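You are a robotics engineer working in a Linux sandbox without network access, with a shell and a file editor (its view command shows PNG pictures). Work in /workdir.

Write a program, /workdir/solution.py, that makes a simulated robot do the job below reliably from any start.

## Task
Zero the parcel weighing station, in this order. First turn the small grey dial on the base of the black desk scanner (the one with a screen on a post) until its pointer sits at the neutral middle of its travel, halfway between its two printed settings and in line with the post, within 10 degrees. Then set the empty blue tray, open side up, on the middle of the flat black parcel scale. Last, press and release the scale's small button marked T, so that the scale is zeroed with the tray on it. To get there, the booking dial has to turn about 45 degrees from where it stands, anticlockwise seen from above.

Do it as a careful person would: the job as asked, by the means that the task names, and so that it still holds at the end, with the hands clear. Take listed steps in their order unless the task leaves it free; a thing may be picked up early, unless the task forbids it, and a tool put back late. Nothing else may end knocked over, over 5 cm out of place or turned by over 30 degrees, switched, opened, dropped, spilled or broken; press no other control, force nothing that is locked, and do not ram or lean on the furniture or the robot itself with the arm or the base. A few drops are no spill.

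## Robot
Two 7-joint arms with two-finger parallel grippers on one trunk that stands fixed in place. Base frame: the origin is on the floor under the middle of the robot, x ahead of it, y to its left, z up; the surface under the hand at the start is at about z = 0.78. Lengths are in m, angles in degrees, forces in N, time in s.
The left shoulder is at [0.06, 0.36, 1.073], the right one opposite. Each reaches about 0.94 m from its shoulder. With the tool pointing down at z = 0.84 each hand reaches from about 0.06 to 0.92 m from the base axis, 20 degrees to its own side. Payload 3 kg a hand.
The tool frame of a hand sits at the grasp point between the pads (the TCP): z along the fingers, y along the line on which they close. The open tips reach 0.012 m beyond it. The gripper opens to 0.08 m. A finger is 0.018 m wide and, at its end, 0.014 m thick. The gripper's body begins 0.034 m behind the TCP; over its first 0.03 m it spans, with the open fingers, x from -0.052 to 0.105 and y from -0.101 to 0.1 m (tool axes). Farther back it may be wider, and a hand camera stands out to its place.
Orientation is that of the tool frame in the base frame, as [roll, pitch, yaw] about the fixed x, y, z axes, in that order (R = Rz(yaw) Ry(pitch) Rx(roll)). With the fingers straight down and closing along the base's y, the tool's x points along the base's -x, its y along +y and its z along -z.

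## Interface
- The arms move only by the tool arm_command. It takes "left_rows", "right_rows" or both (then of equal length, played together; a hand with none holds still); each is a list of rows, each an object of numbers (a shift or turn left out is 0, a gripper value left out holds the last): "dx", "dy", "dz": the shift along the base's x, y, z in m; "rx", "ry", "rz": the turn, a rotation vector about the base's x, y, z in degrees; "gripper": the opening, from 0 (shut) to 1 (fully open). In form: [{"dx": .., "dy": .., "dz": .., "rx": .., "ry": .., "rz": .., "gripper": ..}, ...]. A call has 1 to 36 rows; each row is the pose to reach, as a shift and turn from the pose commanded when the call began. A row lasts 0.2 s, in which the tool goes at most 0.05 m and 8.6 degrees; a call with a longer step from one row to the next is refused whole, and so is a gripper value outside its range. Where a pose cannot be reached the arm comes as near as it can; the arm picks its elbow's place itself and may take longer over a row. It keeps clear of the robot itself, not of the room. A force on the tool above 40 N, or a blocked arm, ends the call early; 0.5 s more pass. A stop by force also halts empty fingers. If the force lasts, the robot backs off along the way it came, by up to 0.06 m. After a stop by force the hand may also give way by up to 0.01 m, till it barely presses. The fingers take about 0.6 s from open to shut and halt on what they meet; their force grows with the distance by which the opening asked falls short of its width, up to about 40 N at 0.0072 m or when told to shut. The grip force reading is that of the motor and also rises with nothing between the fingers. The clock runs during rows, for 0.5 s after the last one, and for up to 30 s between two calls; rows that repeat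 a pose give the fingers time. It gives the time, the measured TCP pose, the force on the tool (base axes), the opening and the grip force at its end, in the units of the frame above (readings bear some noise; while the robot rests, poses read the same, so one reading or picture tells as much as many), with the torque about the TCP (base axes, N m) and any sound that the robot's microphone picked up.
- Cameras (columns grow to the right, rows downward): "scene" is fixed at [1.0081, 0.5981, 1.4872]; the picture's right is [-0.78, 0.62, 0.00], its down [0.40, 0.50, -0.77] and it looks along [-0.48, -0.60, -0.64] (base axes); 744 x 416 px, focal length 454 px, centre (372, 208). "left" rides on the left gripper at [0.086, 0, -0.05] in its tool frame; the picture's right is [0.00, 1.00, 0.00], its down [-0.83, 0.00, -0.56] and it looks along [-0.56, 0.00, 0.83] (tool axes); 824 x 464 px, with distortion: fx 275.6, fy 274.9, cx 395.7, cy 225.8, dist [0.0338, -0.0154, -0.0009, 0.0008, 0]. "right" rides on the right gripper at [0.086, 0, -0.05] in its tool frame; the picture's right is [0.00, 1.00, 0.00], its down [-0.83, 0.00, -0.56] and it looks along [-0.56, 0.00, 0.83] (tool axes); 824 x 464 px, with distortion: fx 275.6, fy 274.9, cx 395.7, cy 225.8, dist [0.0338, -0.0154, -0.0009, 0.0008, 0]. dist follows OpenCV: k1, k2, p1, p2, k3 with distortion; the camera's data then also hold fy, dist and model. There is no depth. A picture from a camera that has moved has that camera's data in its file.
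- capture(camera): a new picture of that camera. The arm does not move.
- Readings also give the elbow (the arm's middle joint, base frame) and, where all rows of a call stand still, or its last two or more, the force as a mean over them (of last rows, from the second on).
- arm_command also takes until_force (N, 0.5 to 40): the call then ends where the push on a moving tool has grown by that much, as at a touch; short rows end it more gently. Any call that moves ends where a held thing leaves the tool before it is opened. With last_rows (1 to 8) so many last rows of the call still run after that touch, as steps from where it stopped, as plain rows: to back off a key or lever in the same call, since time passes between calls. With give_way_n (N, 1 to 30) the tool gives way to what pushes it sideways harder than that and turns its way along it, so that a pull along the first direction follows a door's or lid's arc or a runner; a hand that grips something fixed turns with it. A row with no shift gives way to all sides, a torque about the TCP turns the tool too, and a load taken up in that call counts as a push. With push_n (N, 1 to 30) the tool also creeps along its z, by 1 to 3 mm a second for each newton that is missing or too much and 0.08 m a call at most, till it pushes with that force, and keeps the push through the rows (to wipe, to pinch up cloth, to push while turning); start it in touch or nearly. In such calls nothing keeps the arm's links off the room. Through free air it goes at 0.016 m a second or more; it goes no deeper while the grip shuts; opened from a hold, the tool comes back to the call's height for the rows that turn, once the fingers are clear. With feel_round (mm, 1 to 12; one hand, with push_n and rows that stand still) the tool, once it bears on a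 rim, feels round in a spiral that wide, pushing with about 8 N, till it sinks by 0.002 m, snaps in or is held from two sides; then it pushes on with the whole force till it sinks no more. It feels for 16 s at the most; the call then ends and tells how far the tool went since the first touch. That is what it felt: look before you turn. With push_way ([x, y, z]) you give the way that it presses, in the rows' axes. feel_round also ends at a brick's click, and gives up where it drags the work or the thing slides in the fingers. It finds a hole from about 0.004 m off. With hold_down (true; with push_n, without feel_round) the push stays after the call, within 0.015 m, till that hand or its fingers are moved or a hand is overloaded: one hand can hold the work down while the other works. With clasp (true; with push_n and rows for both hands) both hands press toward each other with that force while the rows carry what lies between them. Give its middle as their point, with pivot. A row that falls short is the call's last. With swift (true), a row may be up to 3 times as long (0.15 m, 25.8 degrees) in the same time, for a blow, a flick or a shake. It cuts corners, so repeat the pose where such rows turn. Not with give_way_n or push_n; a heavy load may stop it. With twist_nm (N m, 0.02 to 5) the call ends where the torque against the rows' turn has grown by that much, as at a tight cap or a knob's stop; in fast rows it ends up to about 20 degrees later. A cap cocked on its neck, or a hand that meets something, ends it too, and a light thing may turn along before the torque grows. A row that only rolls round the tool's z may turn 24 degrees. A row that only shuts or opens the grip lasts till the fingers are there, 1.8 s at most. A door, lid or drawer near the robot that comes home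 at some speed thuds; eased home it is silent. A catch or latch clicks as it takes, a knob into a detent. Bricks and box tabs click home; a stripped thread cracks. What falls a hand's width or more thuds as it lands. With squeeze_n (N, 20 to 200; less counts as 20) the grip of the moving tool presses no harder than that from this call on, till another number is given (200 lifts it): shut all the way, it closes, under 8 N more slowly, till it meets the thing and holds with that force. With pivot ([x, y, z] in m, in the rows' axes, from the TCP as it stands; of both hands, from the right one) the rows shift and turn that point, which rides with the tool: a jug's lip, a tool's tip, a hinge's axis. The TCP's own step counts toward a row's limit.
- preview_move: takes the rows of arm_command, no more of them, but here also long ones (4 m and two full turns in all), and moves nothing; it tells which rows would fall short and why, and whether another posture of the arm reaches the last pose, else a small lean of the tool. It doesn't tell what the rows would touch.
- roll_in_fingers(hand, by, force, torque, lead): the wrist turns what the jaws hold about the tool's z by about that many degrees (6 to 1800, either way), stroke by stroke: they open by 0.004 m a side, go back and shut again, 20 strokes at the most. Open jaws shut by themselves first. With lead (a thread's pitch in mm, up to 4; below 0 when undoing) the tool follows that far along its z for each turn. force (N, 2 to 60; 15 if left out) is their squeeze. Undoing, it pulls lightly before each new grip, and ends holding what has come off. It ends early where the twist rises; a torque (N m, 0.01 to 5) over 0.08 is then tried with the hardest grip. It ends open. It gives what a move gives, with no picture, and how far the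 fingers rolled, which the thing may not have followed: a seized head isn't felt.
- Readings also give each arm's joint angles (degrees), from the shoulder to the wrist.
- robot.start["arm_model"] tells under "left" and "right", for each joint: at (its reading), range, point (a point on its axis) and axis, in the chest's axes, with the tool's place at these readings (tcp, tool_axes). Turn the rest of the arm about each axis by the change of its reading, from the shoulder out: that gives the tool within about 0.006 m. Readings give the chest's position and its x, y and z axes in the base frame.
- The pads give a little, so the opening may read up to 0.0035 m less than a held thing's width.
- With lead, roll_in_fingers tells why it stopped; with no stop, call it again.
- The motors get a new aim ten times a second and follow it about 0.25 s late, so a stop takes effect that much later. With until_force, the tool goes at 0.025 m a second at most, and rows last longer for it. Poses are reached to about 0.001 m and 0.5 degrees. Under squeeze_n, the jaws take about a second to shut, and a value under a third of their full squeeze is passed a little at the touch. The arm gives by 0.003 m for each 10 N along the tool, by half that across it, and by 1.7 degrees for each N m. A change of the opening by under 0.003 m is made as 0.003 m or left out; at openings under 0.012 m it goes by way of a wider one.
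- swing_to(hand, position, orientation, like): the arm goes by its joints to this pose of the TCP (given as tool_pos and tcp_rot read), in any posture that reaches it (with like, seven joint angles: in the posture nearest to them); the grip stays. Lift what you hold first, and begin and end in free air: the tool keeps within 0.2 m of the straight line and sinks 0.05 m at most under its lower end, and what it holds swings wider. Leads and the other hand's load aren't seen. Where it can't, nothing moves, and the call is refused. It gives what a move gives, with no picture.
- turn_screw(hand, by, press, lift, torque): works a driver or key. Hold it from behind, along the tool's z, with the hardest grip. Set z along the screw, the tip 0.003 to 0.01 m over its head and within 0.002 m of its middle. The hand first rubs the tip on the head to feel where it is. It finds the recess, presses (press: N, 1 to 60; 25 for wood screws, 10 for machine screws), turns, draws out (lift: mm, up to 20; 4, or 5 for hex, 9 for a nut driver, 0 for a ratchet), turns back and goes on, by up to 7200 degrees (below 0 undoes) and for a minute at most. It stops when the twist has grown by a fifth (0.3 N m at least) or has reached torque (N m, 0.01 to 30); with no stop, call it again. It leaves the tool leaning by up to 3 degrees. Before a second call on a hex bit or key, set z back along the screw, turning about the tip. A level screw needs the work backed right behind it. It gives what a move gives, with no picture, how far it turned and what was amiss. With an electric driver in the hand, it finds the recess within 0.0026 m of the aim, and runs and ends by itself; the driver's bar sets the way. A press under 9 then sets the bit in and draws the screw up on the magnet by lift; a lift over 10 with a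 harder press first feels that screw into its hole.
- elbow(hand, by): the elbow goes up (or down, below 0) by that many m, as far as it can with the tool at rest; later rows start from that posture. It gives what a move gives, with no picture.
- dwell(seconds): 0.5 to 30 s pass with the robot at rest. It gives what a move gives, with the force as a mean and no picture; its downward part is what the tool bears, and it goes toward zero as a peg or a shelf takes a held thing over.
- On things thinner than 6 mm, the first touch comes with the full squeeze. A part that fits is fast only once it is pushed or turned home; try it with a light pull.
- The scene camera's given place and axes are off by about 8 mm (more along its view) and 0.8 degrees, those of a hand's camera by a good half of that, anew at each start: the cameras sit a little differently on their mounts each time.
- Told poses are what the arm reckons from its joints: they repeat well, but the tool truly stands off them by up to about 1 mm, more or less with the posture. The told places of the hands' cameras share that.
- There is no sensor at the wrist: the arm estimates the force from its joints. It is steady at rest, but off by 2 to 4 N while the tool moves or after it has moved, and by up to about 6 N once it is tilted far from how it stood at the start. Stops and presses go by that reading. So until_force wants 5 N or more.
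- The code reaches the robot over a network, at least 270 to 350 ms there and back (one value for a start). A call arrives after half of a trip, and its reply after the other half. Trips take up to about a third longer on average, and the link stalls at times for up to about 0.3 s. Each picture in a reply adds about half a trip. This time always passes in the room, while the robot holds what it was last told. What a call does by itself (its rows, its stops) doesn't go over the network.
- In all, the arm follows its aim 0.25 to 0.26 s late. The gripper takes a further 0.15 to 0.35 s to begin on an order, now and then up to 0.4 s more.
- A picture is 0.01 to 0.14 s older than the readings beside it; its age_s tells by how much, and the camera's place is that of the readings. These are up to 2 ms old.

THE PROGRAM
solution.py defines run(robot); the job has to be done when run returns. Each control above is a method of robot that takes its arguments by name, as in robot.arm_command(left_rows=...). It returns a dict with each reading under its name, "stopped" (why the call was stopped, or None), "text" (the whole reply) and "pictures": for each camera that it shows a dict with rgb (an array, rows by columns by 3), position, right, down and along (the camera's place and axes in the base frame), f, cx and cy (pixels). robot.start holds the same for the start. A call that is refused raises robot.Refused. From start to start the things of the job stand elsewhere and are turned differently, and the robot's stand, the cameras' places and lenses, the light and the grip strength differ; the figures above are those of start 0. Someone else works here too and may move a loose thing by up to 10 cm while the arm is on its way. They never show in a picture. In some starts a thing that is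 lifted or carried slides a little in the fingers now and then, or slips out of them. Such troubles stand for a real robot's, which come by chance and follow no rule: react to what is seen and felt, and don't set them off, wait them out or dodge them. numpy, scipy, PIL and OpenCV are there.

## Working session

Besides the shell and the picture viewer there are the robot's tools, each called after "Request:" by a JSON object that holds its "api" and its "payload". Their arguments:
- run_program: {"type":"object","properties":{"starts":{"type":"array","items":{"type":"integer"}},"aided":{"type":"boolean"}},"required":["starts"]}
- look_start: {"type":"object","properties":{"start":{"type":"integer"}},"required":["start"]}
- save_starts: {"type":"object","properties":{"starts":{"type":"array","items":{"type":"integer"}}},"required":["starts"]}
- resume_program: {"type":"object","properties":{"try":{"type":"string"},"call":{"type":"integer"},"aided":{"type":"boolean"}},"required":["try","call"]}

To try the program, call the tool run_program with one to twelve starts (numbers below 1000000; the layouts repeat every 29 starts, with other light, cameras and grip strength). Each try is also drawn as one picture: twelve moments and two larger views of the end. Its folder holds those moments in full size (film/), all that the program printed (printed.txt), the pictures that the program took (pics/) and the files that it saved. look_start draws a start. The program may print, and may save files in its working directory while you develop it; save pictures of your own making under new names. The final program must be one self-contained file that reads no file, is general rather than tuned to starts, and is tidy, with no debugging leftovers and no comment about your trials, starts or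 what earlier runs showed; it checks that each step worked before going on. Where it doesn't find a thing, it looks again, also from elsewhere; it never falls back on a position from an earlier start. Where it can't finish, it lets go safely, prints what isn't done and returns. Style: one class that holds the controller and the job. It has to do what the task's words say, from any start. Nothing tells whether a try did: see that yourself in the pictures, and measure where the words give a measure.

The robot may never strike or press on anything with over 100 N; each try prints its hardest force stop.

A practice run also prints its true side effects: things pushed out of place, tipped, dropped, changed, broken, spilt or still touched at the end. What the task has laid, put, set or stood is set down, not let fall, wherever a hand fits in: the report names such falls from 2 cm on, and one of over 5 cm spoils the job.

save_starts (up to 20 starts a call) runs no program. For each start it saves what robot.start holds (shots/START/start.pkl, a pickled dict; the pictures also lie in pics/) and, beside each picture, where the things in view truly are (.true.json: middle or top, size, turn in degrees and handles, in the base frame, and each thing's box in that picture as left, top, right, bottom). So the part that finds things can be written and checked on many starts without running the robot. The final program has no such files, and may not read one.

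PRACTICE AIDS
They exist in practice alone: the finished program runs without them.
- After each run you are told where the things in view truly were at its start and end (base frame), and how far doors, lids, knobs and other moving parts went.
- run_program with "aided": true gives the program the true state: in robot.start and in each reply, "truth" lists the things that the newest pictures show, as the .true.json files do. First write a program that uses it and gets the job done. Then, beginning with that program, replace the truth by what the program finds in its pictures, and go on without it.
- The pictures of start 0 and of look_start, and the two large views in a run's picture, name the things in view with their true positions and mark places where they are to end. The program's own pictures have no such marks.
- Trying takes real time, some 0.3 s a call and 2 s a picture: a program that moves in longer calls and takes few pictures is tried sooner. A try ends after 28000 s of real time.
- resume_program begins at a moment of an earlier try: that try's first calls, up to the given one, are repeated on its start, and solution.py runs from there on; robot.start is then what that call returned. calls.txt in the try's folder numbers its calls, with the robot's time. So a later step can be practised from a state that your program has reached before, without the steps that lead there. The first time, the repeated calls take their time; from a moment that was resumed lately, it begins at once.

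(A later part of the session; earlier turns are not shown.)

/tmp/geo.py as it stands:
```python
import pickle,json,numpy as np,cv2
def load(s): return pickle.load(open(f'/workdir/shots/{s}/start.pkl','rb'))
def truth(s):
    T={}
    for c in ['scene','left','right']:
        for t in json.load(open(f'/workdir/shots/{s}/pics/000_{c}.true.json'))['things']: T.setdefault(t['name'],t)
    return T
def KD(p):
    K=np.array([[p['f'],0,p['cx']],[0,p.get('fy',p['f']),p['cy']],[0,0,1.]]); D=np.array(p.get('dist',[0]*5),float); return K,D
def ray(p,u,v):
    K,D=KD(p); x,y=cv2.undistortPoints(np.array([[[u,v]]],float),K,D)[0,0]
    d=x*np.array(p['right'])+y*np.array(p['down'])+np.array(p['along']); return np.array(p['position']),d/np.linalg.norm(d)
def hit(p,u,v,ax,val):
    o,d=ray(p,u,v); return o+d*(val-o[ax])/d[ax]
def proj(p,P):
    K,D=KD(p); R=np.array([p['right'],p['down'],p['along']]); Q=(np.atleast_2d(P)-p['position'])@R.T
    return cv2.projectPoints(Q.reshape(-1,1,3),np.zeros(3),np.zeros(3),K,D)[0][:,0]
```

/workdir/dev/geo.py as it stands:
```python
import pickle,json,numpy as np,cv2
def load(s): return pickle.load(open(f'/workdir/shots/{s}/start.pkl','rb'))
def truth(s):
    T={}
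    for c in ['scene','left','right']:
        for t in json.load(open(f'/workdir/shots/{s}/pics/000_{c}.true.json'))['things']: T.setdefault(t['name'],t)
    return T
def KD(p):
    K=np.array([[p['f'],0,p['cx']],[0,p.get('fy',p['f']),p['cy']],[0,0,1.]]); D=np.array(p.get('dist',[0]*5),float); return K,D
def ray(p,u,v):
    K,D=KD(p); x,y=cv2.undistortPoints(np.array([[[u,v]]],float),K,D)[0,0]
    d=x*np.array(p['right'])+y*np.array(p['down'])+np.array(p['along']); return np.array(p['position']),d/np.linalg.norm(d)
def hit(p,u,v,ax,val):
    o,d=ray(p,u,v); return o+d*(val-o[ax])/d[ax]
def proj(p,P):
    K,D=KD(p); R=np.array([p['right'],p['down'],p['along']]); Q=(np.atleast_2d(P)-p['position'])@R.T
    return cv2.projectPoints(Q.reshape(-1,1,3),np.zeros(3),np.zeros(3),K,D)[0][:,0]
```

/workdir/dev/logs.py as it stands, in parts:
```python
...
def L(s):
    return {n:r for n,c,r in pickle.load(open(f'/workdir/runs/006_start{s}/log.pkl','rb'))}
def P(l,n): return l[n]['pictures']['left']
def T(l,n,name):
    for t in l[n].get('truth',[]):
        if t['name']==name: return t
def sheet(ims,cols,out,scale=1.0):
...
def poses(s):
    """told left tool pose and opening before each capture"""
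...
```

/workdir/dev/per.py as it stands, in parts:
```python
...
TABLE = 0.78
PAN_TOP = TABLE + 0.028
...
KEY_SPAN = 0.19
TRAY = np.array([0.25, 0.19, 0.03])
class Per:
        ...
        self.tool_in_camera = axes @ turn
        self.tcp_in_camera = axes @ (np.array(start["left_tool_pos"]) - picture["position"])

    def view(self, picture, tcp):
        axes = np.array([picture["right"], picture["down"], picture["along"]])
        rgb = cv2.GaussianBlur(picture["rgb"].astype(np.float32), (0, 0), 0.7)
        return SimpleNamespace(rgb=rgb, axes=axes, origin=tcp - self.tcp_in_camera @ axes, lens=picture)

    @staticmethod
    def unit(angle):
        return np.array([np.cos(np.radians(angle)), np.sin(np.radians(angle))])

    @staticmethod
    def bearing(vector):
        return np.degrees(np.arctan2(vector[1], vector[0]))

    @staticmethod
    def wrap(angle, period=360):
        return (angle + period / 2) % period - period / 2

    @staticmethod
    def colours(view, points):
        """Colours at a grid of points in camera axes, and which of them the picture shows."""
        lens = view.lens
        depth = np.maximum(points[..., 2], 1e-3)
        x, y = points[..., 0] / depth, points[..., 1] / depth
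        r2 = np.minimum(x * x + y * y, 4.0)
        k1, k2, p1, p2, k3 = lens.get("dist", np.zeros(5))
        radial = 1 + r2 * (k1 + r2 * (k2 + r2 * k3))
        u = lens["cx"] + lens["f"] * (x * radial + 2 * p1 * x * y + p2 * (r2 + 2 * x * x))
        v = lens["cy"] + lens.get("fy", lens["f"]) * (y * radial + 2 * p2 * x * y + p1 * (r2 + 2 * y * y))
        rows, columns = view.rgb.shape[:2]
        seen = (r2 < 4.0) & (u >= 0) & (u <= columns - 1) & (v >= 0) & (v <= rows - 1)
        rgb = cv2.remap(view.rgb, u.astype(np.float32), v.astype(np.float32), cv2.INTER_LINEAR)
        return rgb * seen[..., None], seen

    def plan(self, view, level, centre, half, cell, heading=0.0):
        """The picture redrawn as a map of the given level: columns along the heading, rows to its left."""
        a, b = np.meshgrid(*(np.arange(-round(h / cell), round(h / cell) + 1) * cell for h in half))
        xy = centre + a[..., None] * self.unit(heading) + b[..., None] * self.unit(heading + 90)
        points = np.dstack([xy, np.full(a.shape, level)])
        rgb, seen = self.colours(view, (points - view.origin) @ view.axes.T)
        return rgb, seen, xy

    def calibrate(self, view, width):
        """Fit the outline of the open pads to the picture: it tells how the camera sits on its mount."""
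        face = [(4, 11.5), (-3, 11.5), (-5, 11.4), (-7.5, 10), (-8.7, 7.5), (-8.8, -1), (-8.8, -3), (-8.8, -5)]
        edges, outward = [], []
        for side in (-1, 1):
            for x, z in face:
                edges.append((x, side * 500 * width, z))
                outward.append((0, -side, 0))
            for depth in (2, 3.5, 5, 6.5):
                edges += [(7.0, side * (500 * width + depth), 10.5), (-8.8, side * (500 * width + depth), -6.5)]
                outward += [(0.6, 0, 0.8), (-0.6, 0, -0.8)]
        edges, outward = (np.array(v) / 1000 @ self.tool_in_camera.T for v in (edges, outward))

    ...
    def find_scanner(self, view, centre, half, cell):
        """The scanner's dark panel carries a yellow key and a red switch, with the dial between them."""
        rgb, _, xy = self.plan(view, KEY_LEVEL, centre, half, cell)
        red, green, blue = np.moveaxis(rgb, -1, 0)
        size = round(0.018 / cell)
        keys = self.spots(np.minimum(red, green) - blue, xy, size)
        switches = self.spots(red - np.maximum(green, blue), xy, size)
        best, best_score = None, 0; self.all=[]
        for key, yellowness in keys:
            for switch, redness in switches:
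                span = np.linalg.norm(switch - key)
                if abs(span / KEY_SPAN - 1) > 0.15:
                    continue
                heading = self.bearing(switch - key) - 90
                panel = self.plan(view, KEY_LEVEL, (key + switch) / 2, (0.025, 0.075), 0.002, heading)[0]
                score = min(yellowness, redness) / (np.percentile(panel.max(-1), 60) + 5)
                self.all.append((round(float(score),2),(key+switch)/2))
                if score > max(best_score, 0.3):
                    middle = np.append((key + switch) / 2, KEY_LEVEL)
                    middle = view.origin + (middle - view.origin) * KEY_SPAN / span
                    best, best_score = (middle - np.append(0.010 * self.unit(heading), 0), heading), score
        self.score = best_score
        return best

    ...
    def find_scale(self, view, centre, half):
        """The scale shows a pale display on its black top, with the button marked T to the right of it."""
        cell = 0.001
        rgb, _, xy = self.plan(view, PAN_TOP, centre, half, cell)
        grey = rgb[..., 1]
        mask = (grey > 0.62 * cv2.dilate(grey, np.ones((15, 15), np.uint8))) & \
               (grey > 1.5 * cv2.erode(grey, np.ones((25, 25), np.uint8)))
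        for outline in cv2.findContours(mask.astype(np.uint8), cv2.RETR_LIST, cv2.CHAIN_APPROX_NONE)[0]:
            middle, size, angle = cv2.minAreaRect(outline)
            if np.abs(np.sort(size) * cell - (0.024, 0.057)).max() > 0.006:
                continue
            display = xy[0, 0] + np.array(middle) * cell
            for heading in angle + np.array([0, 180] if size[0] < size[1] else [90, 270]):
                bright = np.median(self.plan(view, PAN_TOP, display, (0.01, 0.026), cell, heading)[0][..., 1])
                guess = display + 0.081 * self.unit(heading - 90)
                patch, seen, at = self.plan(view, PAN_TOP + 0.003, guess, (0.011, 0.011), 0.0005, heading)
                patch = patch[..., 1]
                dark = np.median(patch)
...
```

View /workdir/v/a.png

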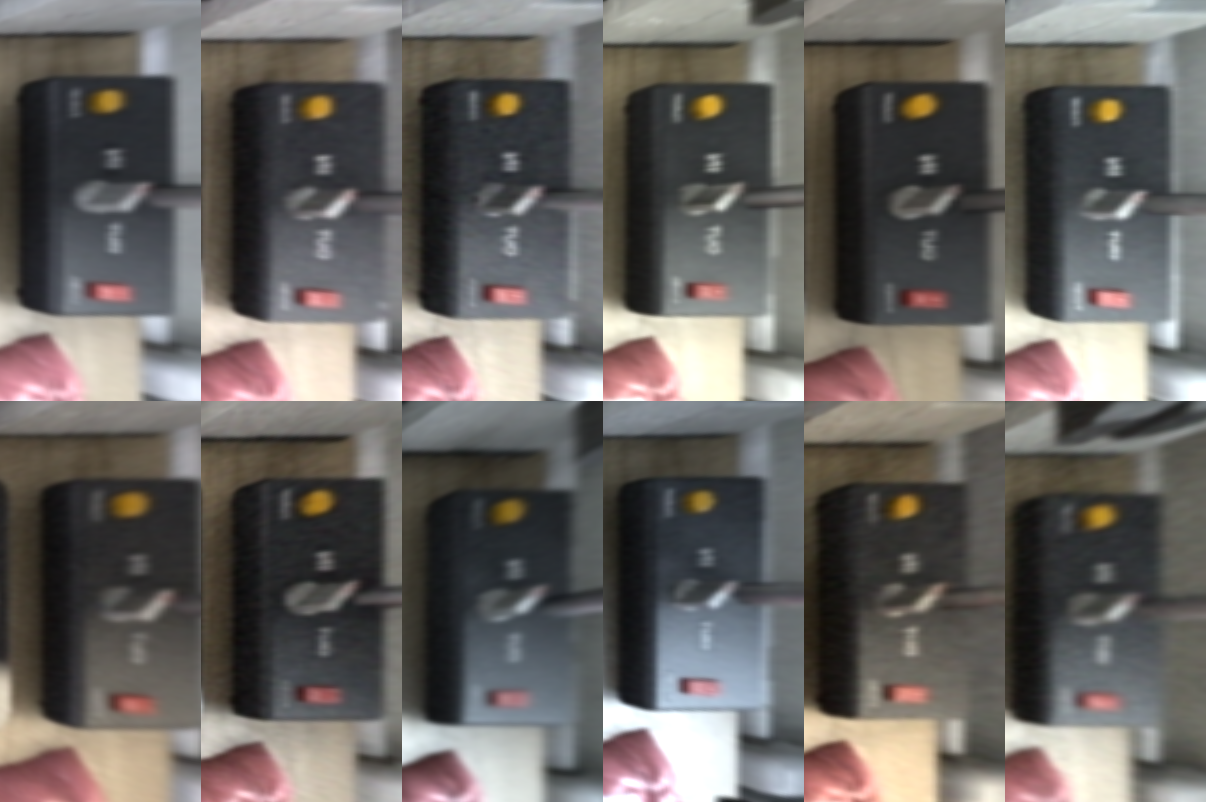

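```bash
cd /workdir/dev && python - <<'E'
s=open('per.py').read()
s=s.replace("""                if abs(span / KEY_SPAN - 1) > 0.15:
                    continue
                heading = self.bearing(switch - key) - 90
""","""                heading = self.wrap(self.bearing(switch - key) - 90)
                if abs(span / KEY_SPAN - 1) > 0.12 or abs(heading) > 50:
                    continue
""").replace("(0.024, 0.057)","(0.024, 0.0595)")
s+='''
    @staticmethod
    def blueness(rgb):
        """From 0 for anything else to 1 for the tray's colour."""
        red, green, blue = np.moveaxis(rgb, -1, 0)
        return np.clip(((np.minimum(blue, 1.5 * green) - red) / (blue + red + 8) - 0.14) / 0.12, 0, 1)

    def find_tray(self, view, rim, centre, half, yaws):
        """Lay the tray's rim over the blue in the picture: first on a coarse grid, then along its edges."""
        cell = 0.003
        box = tuple(2 * round(side / cell / 2) + 1 for side in TRAY[:2])
        best_score = 0
        for yaw in yaws:
            rgb, seen, xy = self.plan(view, rim, centre, (half + 0.13, half + 0.10), cell, yaw)
            score = cv2.boxFilter((2 * self.blueness(rgb) - 1) * seen, -1, box, borderType=cv2.BORDER_CONSTANT)
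            score[np.linalg.norm(xy - centre, axis=-1) > half] = 0
            if score.max() > best_score:
                best_score, best = score.max(), np.append(xy[np.unravel_index(score.argmax(), score.shape)], yaw)
        if best_score < 0.1:
            return None
        run = np.linspace(-0.46, 0.46, 30)
        outward = np.repeat([(1, 0), (-1, 0), (0, 1), (0, -1)], len(run), axis=0)
        outline = (outward / 2 + np.tile(run, 4)[:, None] * np.abs(outward[:, ::-1])) * TRAY[:2]
        across = outline + np.linspace(-0.012, 0.012, 25)[:, None, None] * outward
        slopes = np.c_[outward, outline[:, 0] * outward[:, 1] - outline[:, 1] * outward[:, 0]]
        for _ in range(4):
            axes = np.array([self.unit(best[2]), self.unit(best[2] + 90)])
            points = np.dstack([best[:2] + across @ axes, np.full(across.shape[:2], rim)])
            rgb, seen = self.colours(view, (points - view.origin) @ view.axes.T)
            blue = self.blueness(rgb)
            sharp = seen.all(0) & (blue[:4].mean(0) > 0.7) & (blue[-4:].mean(0) < 0.3)
            error = (blue.sum(0) - 12.5) * 0.001
            weight = sharp / np.hypot(1, error / 0.003)
            step = np.linalg.solve((slopes.T * weight) @ slopes + 1e-3 * np.eye(3), (slopes.T * weight) @ error)
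            best += np.append(step[:2] @ axes, np.degrees(step[2]))
        edges = sharp.reshape(4, -1).sum(1)
        self.dbg = (round(float(best_score), 2), edges, seen.all(0).reshape(4, -1).sum(1), round(1e3 * float(np.median(np.abs(error[sharp]))), 1) if sharp.any() else None)
        if min(edges[:2].sum(), edges[2:].sum()) < 4:
            return None
        return SimpleNamespace(centre=best[:2], yaw=best[2], rim=rim)
'''
open('per.py','w').write(s)
E
cat > t4.py <<'E'
from logs import *
from per import *
from geo import load,truth
import time
np.set_printoptions(precision=1,suppress=True,linewidth=150,sign=' ')
ims=[]
for s in range(2,14):
    l=L(s);ps=poses(s); S=Per(load(s)); tr=truth(s)
    V=lambda n:S.view(P(l,n),ps[n][0])
    S.calibrate(V('pads'),ps['pads'][2]); print(s)
    for n in ('s1','s2','s3','above','hover','placed','end'):
        t=T(l,n,'weighing tray'); t0=time.time()
        if n[0]=='s': r=S.find_tray(V(n),0.81,np.array([0.4,-0.2]),0.25,range(0,180,5))
        else: r=S.find_tray(V(n),t['foot_top_z'][1],np.array(t['centre'][:2])+[0.03,-0.04],0.12,t['yaw']+np.arange(-22,21,4))
        print('    ',n,r and (1e3*(r.centre-t['centre'][:2]),round(float(S.wrap(r.yaw-t['yaw'],180)),1)),S.dbg,round(time.time()-t0,2))
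    ims+=[(S.blueness(V(n).rgb)*255).astype(np.uint8) for n in ('s2','hover','end')]
sheet(ims,6,'../v/a.png',0.38)
E
python t4.py | sed 's/array//g'
```

```text
2
     s1 (([-3.7, -2.1]), 0.3) (0.94, ([ 30,  30,  30,  30]), ([ 30,  30,  30,  30]), 2.3) 0.52
     s2 (([-2.1, -1.4]), 0.5) (0.92, ([ 30,  30,  30,  30]), ([ 30,  30,  30,  30]), 0.6) 0.53
     s3 (([-2.2, -1.8]), 0.5) (0.92, ([ 30,  30,  30,  30]), ([ 30,  30,  30,  30]), 0.3) 0.5
     above (([-0.1, -1.1]), 0.4) (0.83, ([  0,  30,  27,  27]), ([  0,  30,  27,  27]), 0.2) 0.06
     hover (([-0.4, -0.7]), 0.7) (0.57, ([  0,  21,  26,  14]), ([  0,  30,  26,  14]), 0.5) 0.05
     placed (([-2.2, -0. ]), -0.2) (0.73, ([ 24,  24,  30,   0]), ([ 24,  24,  30,   0]), 0.4) 0.05
     end (([-1.6, -0.8]), -0.2) (0.73, ([ 24,  24,  30,   0]), ([ 24,  24,  30,   0]), 0.4) 0.06
3
     s1 (([ 1.1, -2.4]), 0.3) (0.78, ([ 30,  30,  30,  20]), ([ 30,  30,  30,  30]), 0.8) 0.55
     s2 (([ 1.2, -1.8]), 0.4) (0.83, ([ 30,  30,  30,  30]), ([ 30,  30,  30,  30]), 0.9) 0.52
     s3 (([ 1.1, -1.2]), 0.3) (0.89, ([ 30,  30,  30,  30]), ([ 30,  30,  30,  30]), 0.8) 0.35
     above (([ 0.1, -0.4]), 0.0) (0.83, ([  0,  30,  28,  28]), ([  0,  30,  28,  28]), 0.9) 0.05
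     hover (([ 0.7, -1.5]), 0.0) (0.52, ([ 21,  19,  30,  22]), ([ 24,  30,  30,  24]), 1.5) 0.05
     placed (([-1.4, -0.1]), -0.1) (0.74, ([ 25,  25,  30,   0]), ([ 25,  25,  30,   0]), 0.5) 0.04
     end (([-1.6, -0.4]), -0.2) (0.74, ([ 25,  25,  30,   0]), ([ 25,  25,  30,   0]), 0.5) 0.04
4
     s1 (([ 1.3,  0.5]), 0.1) (0.85, ([ 29,  27,  28,  30]), ([ 30,  30,  30,  30]), 0.9) 0.51
     s2 (([ 0.6,  0.6]), -0.0) (0.86, ([ 30,  30,  30,  30]), ([ 30,  30,  30,  30]), 0.9) 0.54
     s3 (([ 0.4,  0.6]), -0.0) (0.89, ([ 30,  30,  30,  30]), ([ 30,  30,  30,  30]), 0.8) 0.52
     above (([-4.6,  2.2]), -0.2) (0.78, ([ 30,   0,  27,  27]), ([ 30,   0,  27,  27]), 0.8) 0.07
     hover (([-7.6,  6.1]), -0.8) (0.51, ([ 21,   0,  13,  28]), ([ 30,   0,  13,  28]), 1.1) 0.07
     placed (([-2.3, -1.9]), 0.0) (0.69, ([ 23,  23,   0,  30]), ([ 23,  23,   0,  30]), 1.0) 0.07
     end (([-2., -2.]), 0.0) (0.68, ([ 23,  23,   0,  30]), ([ 23,  23,   0,  30]), 1.1) 0.07
5
     s1 (([-0.8, -1.2]), 0.6) (0.81, ([ 30,  30,  30,  20]), ([ 30,  30,  30,  30]), 0.5) 0.46
     s2 (([-1.3,  0.1]), 0.6) (0.79, ([ 30,  23,  30,  24]), ([ 30,  30,  30,  30]), 0.8) 0.49
     s3 (([-1.3, -0.1]), 0.5) (0.88, ([ 30,  30,  30,  30]), ([ 30,  30,  30,  30]), 0.7) 0.52
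     above (([-5.9, -2.9]), 0.9) (0.81, ([ 29,   0,  25,  28]), ([ 30,   0,  28,  28]), 1.1) 0.07
     hover (([-7. , -2.7]), 1.7) (0.46, ([ 20,   0,   9,  27]), ([ 30,   0,  16,  27]), 1.5) 0.07
     placed (([-1.6,  0.3]), 0.2) (0.77, ([ 26,  25,   0,  30]), ([ 26,  25,   0,  30]), 0.4) 0.07
     end (([-0.9,  0.4]), 0.4) (0.65, ([ 21,  22,   0,  30]), ([ 21,  22,   0,  30]), 0.4) 0.05
6
     s1 (([ 1. , -0.8]), 0.3) (0.7, ([ 30,  30,  30,  17]), ([ 30,  30,  30,  30]), 0.5) 0.47
     s2 (([ 1.6, -0.8]), 0.4) (0.71, ([ 30,  20,  30,  21]), ([ 30,  30,  30,  30]), 0.3) 0.54
     s3 (([ 1.1, -0.8]), 0.3) (0.92, ([ 30,  30,  30,  30]), ([ 30,  30,  30,  30]), 0.3) 0.5
     above (([-0.1,  0.5]), 0.2) (0.83, ([ 29,   0,  28,  28]), ([ 30,   0,  28,  28]), 1.0) 0.07
     hover (([-0.8, -0.1]), 1.1) (0.5, ([ 18,   0,  14,  27]), ([ 30,   0,  14,  27]), 1.3) 0.06
     placed (([-1.6, -0.1]), 0.0) (0.72, ([ 24,  24,   0,  30]), ([ 24,  24,   0,  30]), 0.3) 0.05
     end (([-1.3, -0.2]), 0.0) (0.73, ([ 24,  24,   0,  30]), ([ 24,  24,   0,  30]), 0.3) 0.06
7
     s1 (([ 1.8,  1.7]), -0.6) (0.87, ([ 30,  30,  30,  30]), ([ 30,  30,  30,  30]), 1.0) 0.43
     s2 (([ 1.7,  2.1]), -0.6) (0.89, ([ 30,  30,  30,  30]), ([ 30,  30,  30,  30]), 0.5) 0.46
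     s3 (([ 1. ,  1.5]), -0.6) (0.89, ([ 30,  30,  30,  30]), ([ 30,  30,  30,  30]), 0.3) 0.37
     above (([-2.8,  0.6]), -0.8) (0.81, ([ 29,   0,  28,  27]), ([ 30,   0,  28,  27]), 1.1) 0.06
     hover (([-4. , -0.7]), -0.1) (0.46, ([ 20,   0,  15,  26]), ([ 30,   0,  15,  26]), 1.6) 0.06
     placed (([-1.6, -0.7]), -0.1) (0.72, ([ 24,  24,   0,  30]), ([ 24,  24,   0,  30]), 0.3) 0.06
     end (([-1.5, -1.6]), -0.1) (0.73, ([ 24,  24,   0,  30]), ([ 24,  24,   0,  30]), 0.3) 0.06
8
     s1 (([-0.7, -3.7]), -0.3) (0.87, ([ 30,  30,  30,  30]), ([ 30,  30,  30,  30]), 1.3) 0.4
     s2 (([-0.9, -2.6]), -0.2) (0.89, ([ 30,  30,  30,  30]), ([ 30,  30,  30,  30]), 0.9) 0.5
     s3 (([-0.5, -2. ]), -0.1) (0.89, ([ 30,  30,  30,  30]), ([ 30,  30,  30,  30]), 0.7) 0.53
     above (([-2.4, -1.4]), -0.2) (0.8, ([  0,  30,  27,  27]), ([  0,  30,  27,  27]), 0.5) 0.07
     hover (([-3.5,  0.2]), 0.3) (0.5, ([  0,  20,  22,  12]), ([  0,  30,  26,  12]), 1.2) 0.07
     placed (([-2.1,  0.8]), -0.3) (0.69, ([ 23,  23,  30,   0]), ([ 23,  23,  30,   0]), 0.5) 0.07
     end (([-2.3,  0.3]), -0.3) (0.7, ([ 23,  24,  30,   0]), ([ 23,  24,  30,   0]), 0.5) 0.07
9
     s1 (([-2.6, -1.5]), 0.2) (0.8, ([ 30,  30,  30,  30]), ([ 30,  30,  30,  30]), 1.1) 0.5
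     s2 (([-1.2, -0.2]), 0.3) (0.83, ([ 30,  30,  30,  30]), ([ 30,  30,  30,  30]), 1.0) 0.41
     s3 (([-1.5,  0.6]), 0.0) (0.86, ([ 30,  30,  30,  30]), ([ 30,  30,  30,  30]), 1.2) 0.49
     above (([-3. , -0.5]), 0.1) (0.82, ([ 30,   0,  28,  28]), ([ 30,   0,  28,  28]), 0.5) 0.07
     hover (([-6.2, -1.2]), 0.6) (0.52, ([ 19,   0,  13,  26]), ([ 30,   0,  14,  26]), 0.9) 0.07
     placed (([-2.2,  0.9]), 0.3) (0.73, ([ 24,  24,   0,  30]), ([ 24,  24,   0,  30]), 0.5) 0.07
     end (([-2.2,  0.8]), 0.2) (0.73, ([ 24,  25,   0,  30]), ([ 24,  25,   0,  30]), 0.5) 0.07
10
     s1 (([ 1. ,  0.4]), 0.1) (0.51, ([ 30,  20,  30,  14]), ([ 30,  30,  30,  30]), 0.6) 0.53
     s2 (([-0.2, -0.1]), 0.1) (0.69, ([ 30,  14,  30,  30]), ([ 30,  30,  30,  30]), 0.3) 0.53
     s3 (([-0.4,  0.9]), -0.1) (0.89, ([ 30,  25,  30,  30]), ([ 30,  30,  30,  30]), 0.3) 0.51
     above (([-0.4, -0.1]), 0.1) (0.85, ([ 30,   0,  28,  28]), ([ 30,   0,  28,  28]), 0.4) 0.07
     hover (([-0.5, -0.9]), 0.5) (0.62, ([ 21,   0,  16,  27]), ([ 30,   0,  16,  27]), 0.7) 0.07
     placed (([-1.6, -0.4]), -0.4) (0.75, ([ 25,  24,   0,  30]), ([ 25,  24,   0,  30]), 0.5) 0.08
     end (([-1.6, -0.4]), -0.4) (0.76, ([ 25,  25,   0,  30]), ([ 25,  25,   0,  30]), 0.5) 0.07
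11
     s1 (([-3. , -1.1]), -0.1) (0.82, ([ 30,  17,  28,  30]), ([ 30,  30,  30,  30]), 0.6) 0.51
     s2 (([-2.5, -1. ]), -0.1) (0.91, ([ 30,  30,  30,  30]), ([ 30,  30,  30,  30]), 0.4) 0.53
     s3 (([-3.2, -0.8]), -0.1) (0.91, ([ 30,  30,  30,  30]), ([ 30,  30,  30,  30]), 0.1) 0.49
     above (([-2.5, -0.2]), -0.1) (0.83, ([  0,  30,  28,  28]), ([  0,  30,  28,  28]), 0.4) 0.04
     hover (([-1.6, -0.9]), -0.0) (0.6, ([  0,  21,  27,  17]), ([  0,  30,  27,  17]), 0.6) 0.06
     placed (([-2.8,  1.2]), 0.1) (0.73, ([ 24,  24,  30,   0]), ([ 24,  24,  30,   0]), 0.5) 0.06
     end (([-2.9,  0.7]), 0.0) (0.74, ([ 24,  24,  30,   0]), ([ 24,  24,  30,   0]), 0.4) 0.06
12
     s1 (([-2. ,  0.4]), -0.4) (0.71, ([ 30,  16,  30,  30]), ([ 30,  30,  30,  30]), 1.1) 0.44
     s2 (([-2. ,  1.1]), -0.6) (0.86, ([ 30,  26,  30,  30]), ([ 30,  30,  30,  30]), 1.0) 0.5
     s3 (([-1.9,  1.4]), -0.4) (0.87, ([ 30,  30,  30,  30]), ([ 30,  30,  30,  30]), 1.1) 0.53
     above (([ 0.2,  3.1]), -0.4) (0.81, ([ 30,   0,  28,  27]), ([ 30,   0,  28,  27]), 0.9) 0.07
     hover (([ 0.3,  2.8]), -0.5) (0.59, ([ 22,   0,  15,  26]), ([ 30,   0,  15,  26]), 0.7) 0.07
     placed (([-1.2, -1.1]), -0.5) (0.6, ([ 24,  24,   0,  30]), ([ 24,  24,   0,  30]), 0.5) 0.07
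     end (([-1.5, -1.2]), -0.5) (0.41, ([ 18,  17,   0,  29]), ([ 18,  17,   0,  30]), 0.5) 0.07
13
     s1 (([ 0.9, -1.4]), 0.3) (0.63, ([ 30,  14,  30,  30]), ([ 30,  30,  30,  30]), 1.1) 0.54
     s2 (([ 1.1, -0.8]), 0.6) (0.75, ([ 30,  19,  24,  30]), ([ 30,  30,  30,  30]), 0.6) 0.53
     s3 (([ 1.2,  0.2]), 0.7) (0.9, ([ 30,  30,  30,  30]), ([ 30,  30,  30,  30]), 0.4) 0.53
     above (([ 0.4,  0.2]), 0.7) (0.83, ([  0,  30,  27,  27]), ([  0,  30,  27,  27]), 0.2) 0.07
     hover (([ 0.5,  0.4]), 0.6) (0.58, ([  0,  20,  27,  15]), ([  0,  30,  27,  15]), 0.5) 0.07
     placed (([-1.7,  0.6]), -0.0) (0.7, ([ 24,  24,  30,   0]), ([ 24,  24,  30,   0]), 0.5) 0.07
     end (([-2.1, -0.6]), 0.2) (0.56, ([ 19,  18,  30,   0]), ([ 19,  18,  30,   0]), 0.5) 0.07
```

View /workdir/v/a.png

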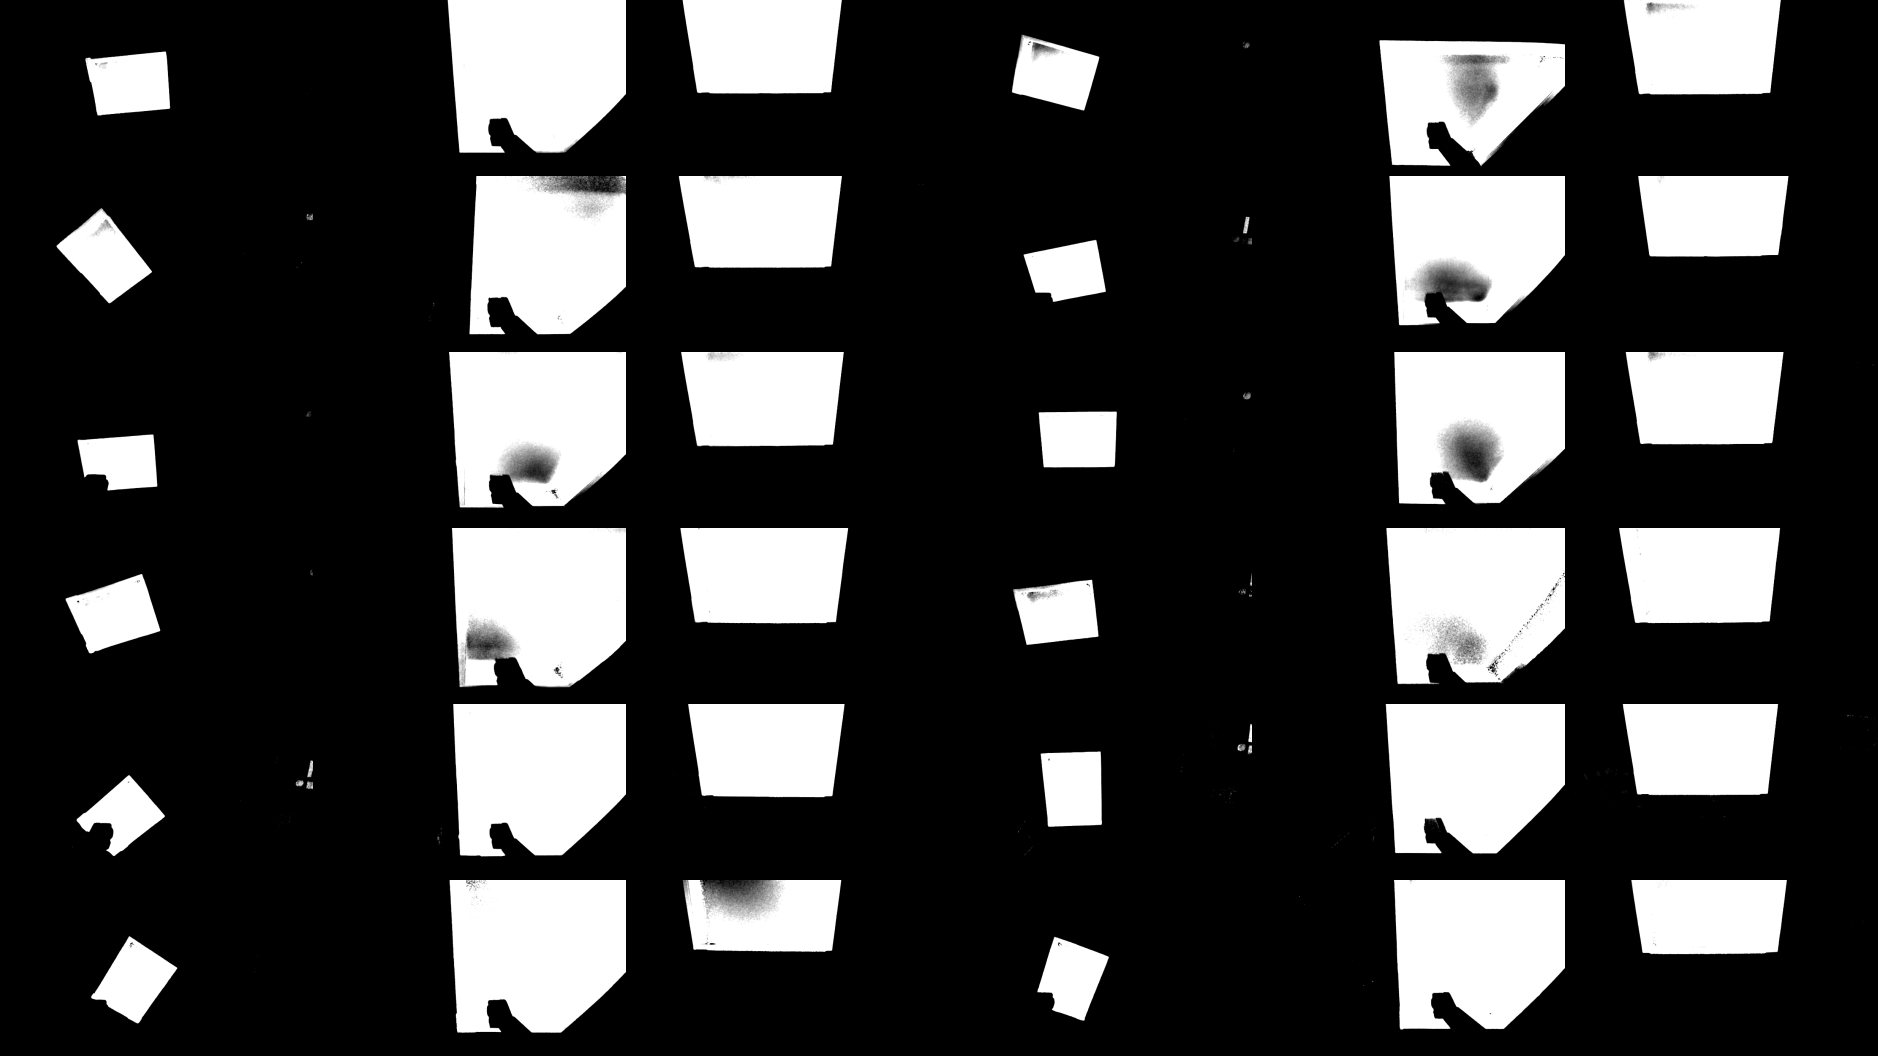

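```bash
cd /workdir/dev && cat >> per.py <<'E'

    def find_obstacles(self, views, centre, half):
        """Points that stand higher than a tray's rim, from the level at which the views agree."""
        levels = TABLE + np.arange(-0.01, 0.155, 0.005)
        match = []
        for level in levels:
            maps = [self.plan(view, level, centre, half, 0.002) for view in views]
            detail = [np.log(rgb.mean(-1) + 10) for rgb, _, _ in maps]
            detail = [d - cv2.blur(d, (7, 7)) for d in detail]
            seen = cv2.erode(np.all([m[1] for m in maps], 0).astype(np.uint8), np.ones((17, 17), np.uint8))
            shared = cv2.blur(np.mean(detail, 0) ** 2, (11, 11))
            differing = cv2.blur(np.var(detail, 0), (11, 11))
            match.append(seen * shared / (differing + 0.0003))
        match = np.array(match)
        height = levels[match.argmax(0)]
        rival = np.where(np.abs(levels[:, None, None] - height) > 0.022, match, 0).max(0)
        sure = (match.max(0) > 3) & (match.max(0) > 2 * rival) & (height > TABLE + 0.045) & (height < levels[-1])
        sure = cv2.morphologyEx(sure.astype(np.uint8), cv2.MORPH_OPEN, np.ones((3, 3), np.uint8)) > 0
        self.dbg = sure, height
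        return np.c_[maps[0][2][sure], height[sure]]

    def shows_zero(self, view, scale):
        """The display reads "0 g": two characters, of which the first is a ring."""
        grey = self.plan(view, PAN_TOP, scale.display, (0.027, 0.0105), 0.00025, scale.heading - 90)[0][..., 1]
        paper = cv2.morphologyEx(grey, cv2.MORPH_CLOSE, np.ones((31, 31), np.uint8))
        ink = 1 - grey / np.maximum(paper, 1)
        mask = (ink > 0.5 * ink.max()).astype(np.uint8)
        self.dbg = mask, grey
        outlines, nesting = cv2.findContours(mask, cv2.RETR_CCOMP, cv2.CHAIN_APPROX_SIMPLE)
        characters = sorted((cv2.boundingRect(outline), links[2]) for outline, links in zip(outlines, nesting[0])
                            if links[3] < 0 and cv2.contourArea(outline) > 60)
        if len(characters) != 2:
            return False
        (_, _, _, height), hole = characters[0]
        return hole >= 0 and cv2.boundingRect(outlines[hole])[3] > 0.5 * height
E
cat > t5.py <<'E'
from logs import *
from per import *
from geo import load,truth
import time
np.set_printoptions(precision=1,suppress=True,linewidth=150,sign=' ')
ims=[];ims2=[]
for s in range(2,14):
    l=L(s);ps=poses(s); S=Per(load(s)); tr=truth(s)
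    V=lambda n:S.view(P(l,n),ps[n][0])
    S.calibrate(V('pads'),ps['pads'][2]); t0=time.time()
    pts=S.find_obstacles([V('s1'),V('s2'),V('s3')],np.array([0.48,-0.15]),(0.35,0.28)); sure,h=S.dbg
    im=np.clip(S.plan(V('s2'),0.86,np.array([0.48,-0.15]),(0.35,0.28),0.002)[0]*1.3,0,255).astype(np.uint8)
    col=cv2.applyColorMap(np.clip((h-0.82)/0.1*255,0,255).astype(np.uint8),cv2.COLORMAP_JET)[...,::-1]
    im[sure]=col[sure]; ims.append(im[::-1]); print(s,len(pts),round(time.time()-t0,2),end=' ')
    for n in ('scale','placed','end'):
        sc=S.find_scale(V(n),np.array([0.6,0.15]),(0.3,0.35)); print(S.shows_zero(V(n),sc),end=' ')
        ims2+=[S.dbg[1].astype(np.uint8)[::-1],S.dbg[0][::-1]*255]
    print()
sheet(ims,4,'../v/a.png',1.3); sheet(ims2,6,'../v/b.png',0.8)
E
python t5.py
```

```text
2 256 1.9 True False True 
3 1704 1.84 True False True 
4 520 1.8 True False True 
5 2993 1.84 True False True 
6 2851 1.97 True False True 
7 913 1.88 True False True 
8 473 1.98 True False True 
9 2480 1.56 True False True 
10 4398 1.77 True False True 
11 859 1.85 True False True 
12 2108 1.73 True False True 
13 4223 1.79 True False True 
```

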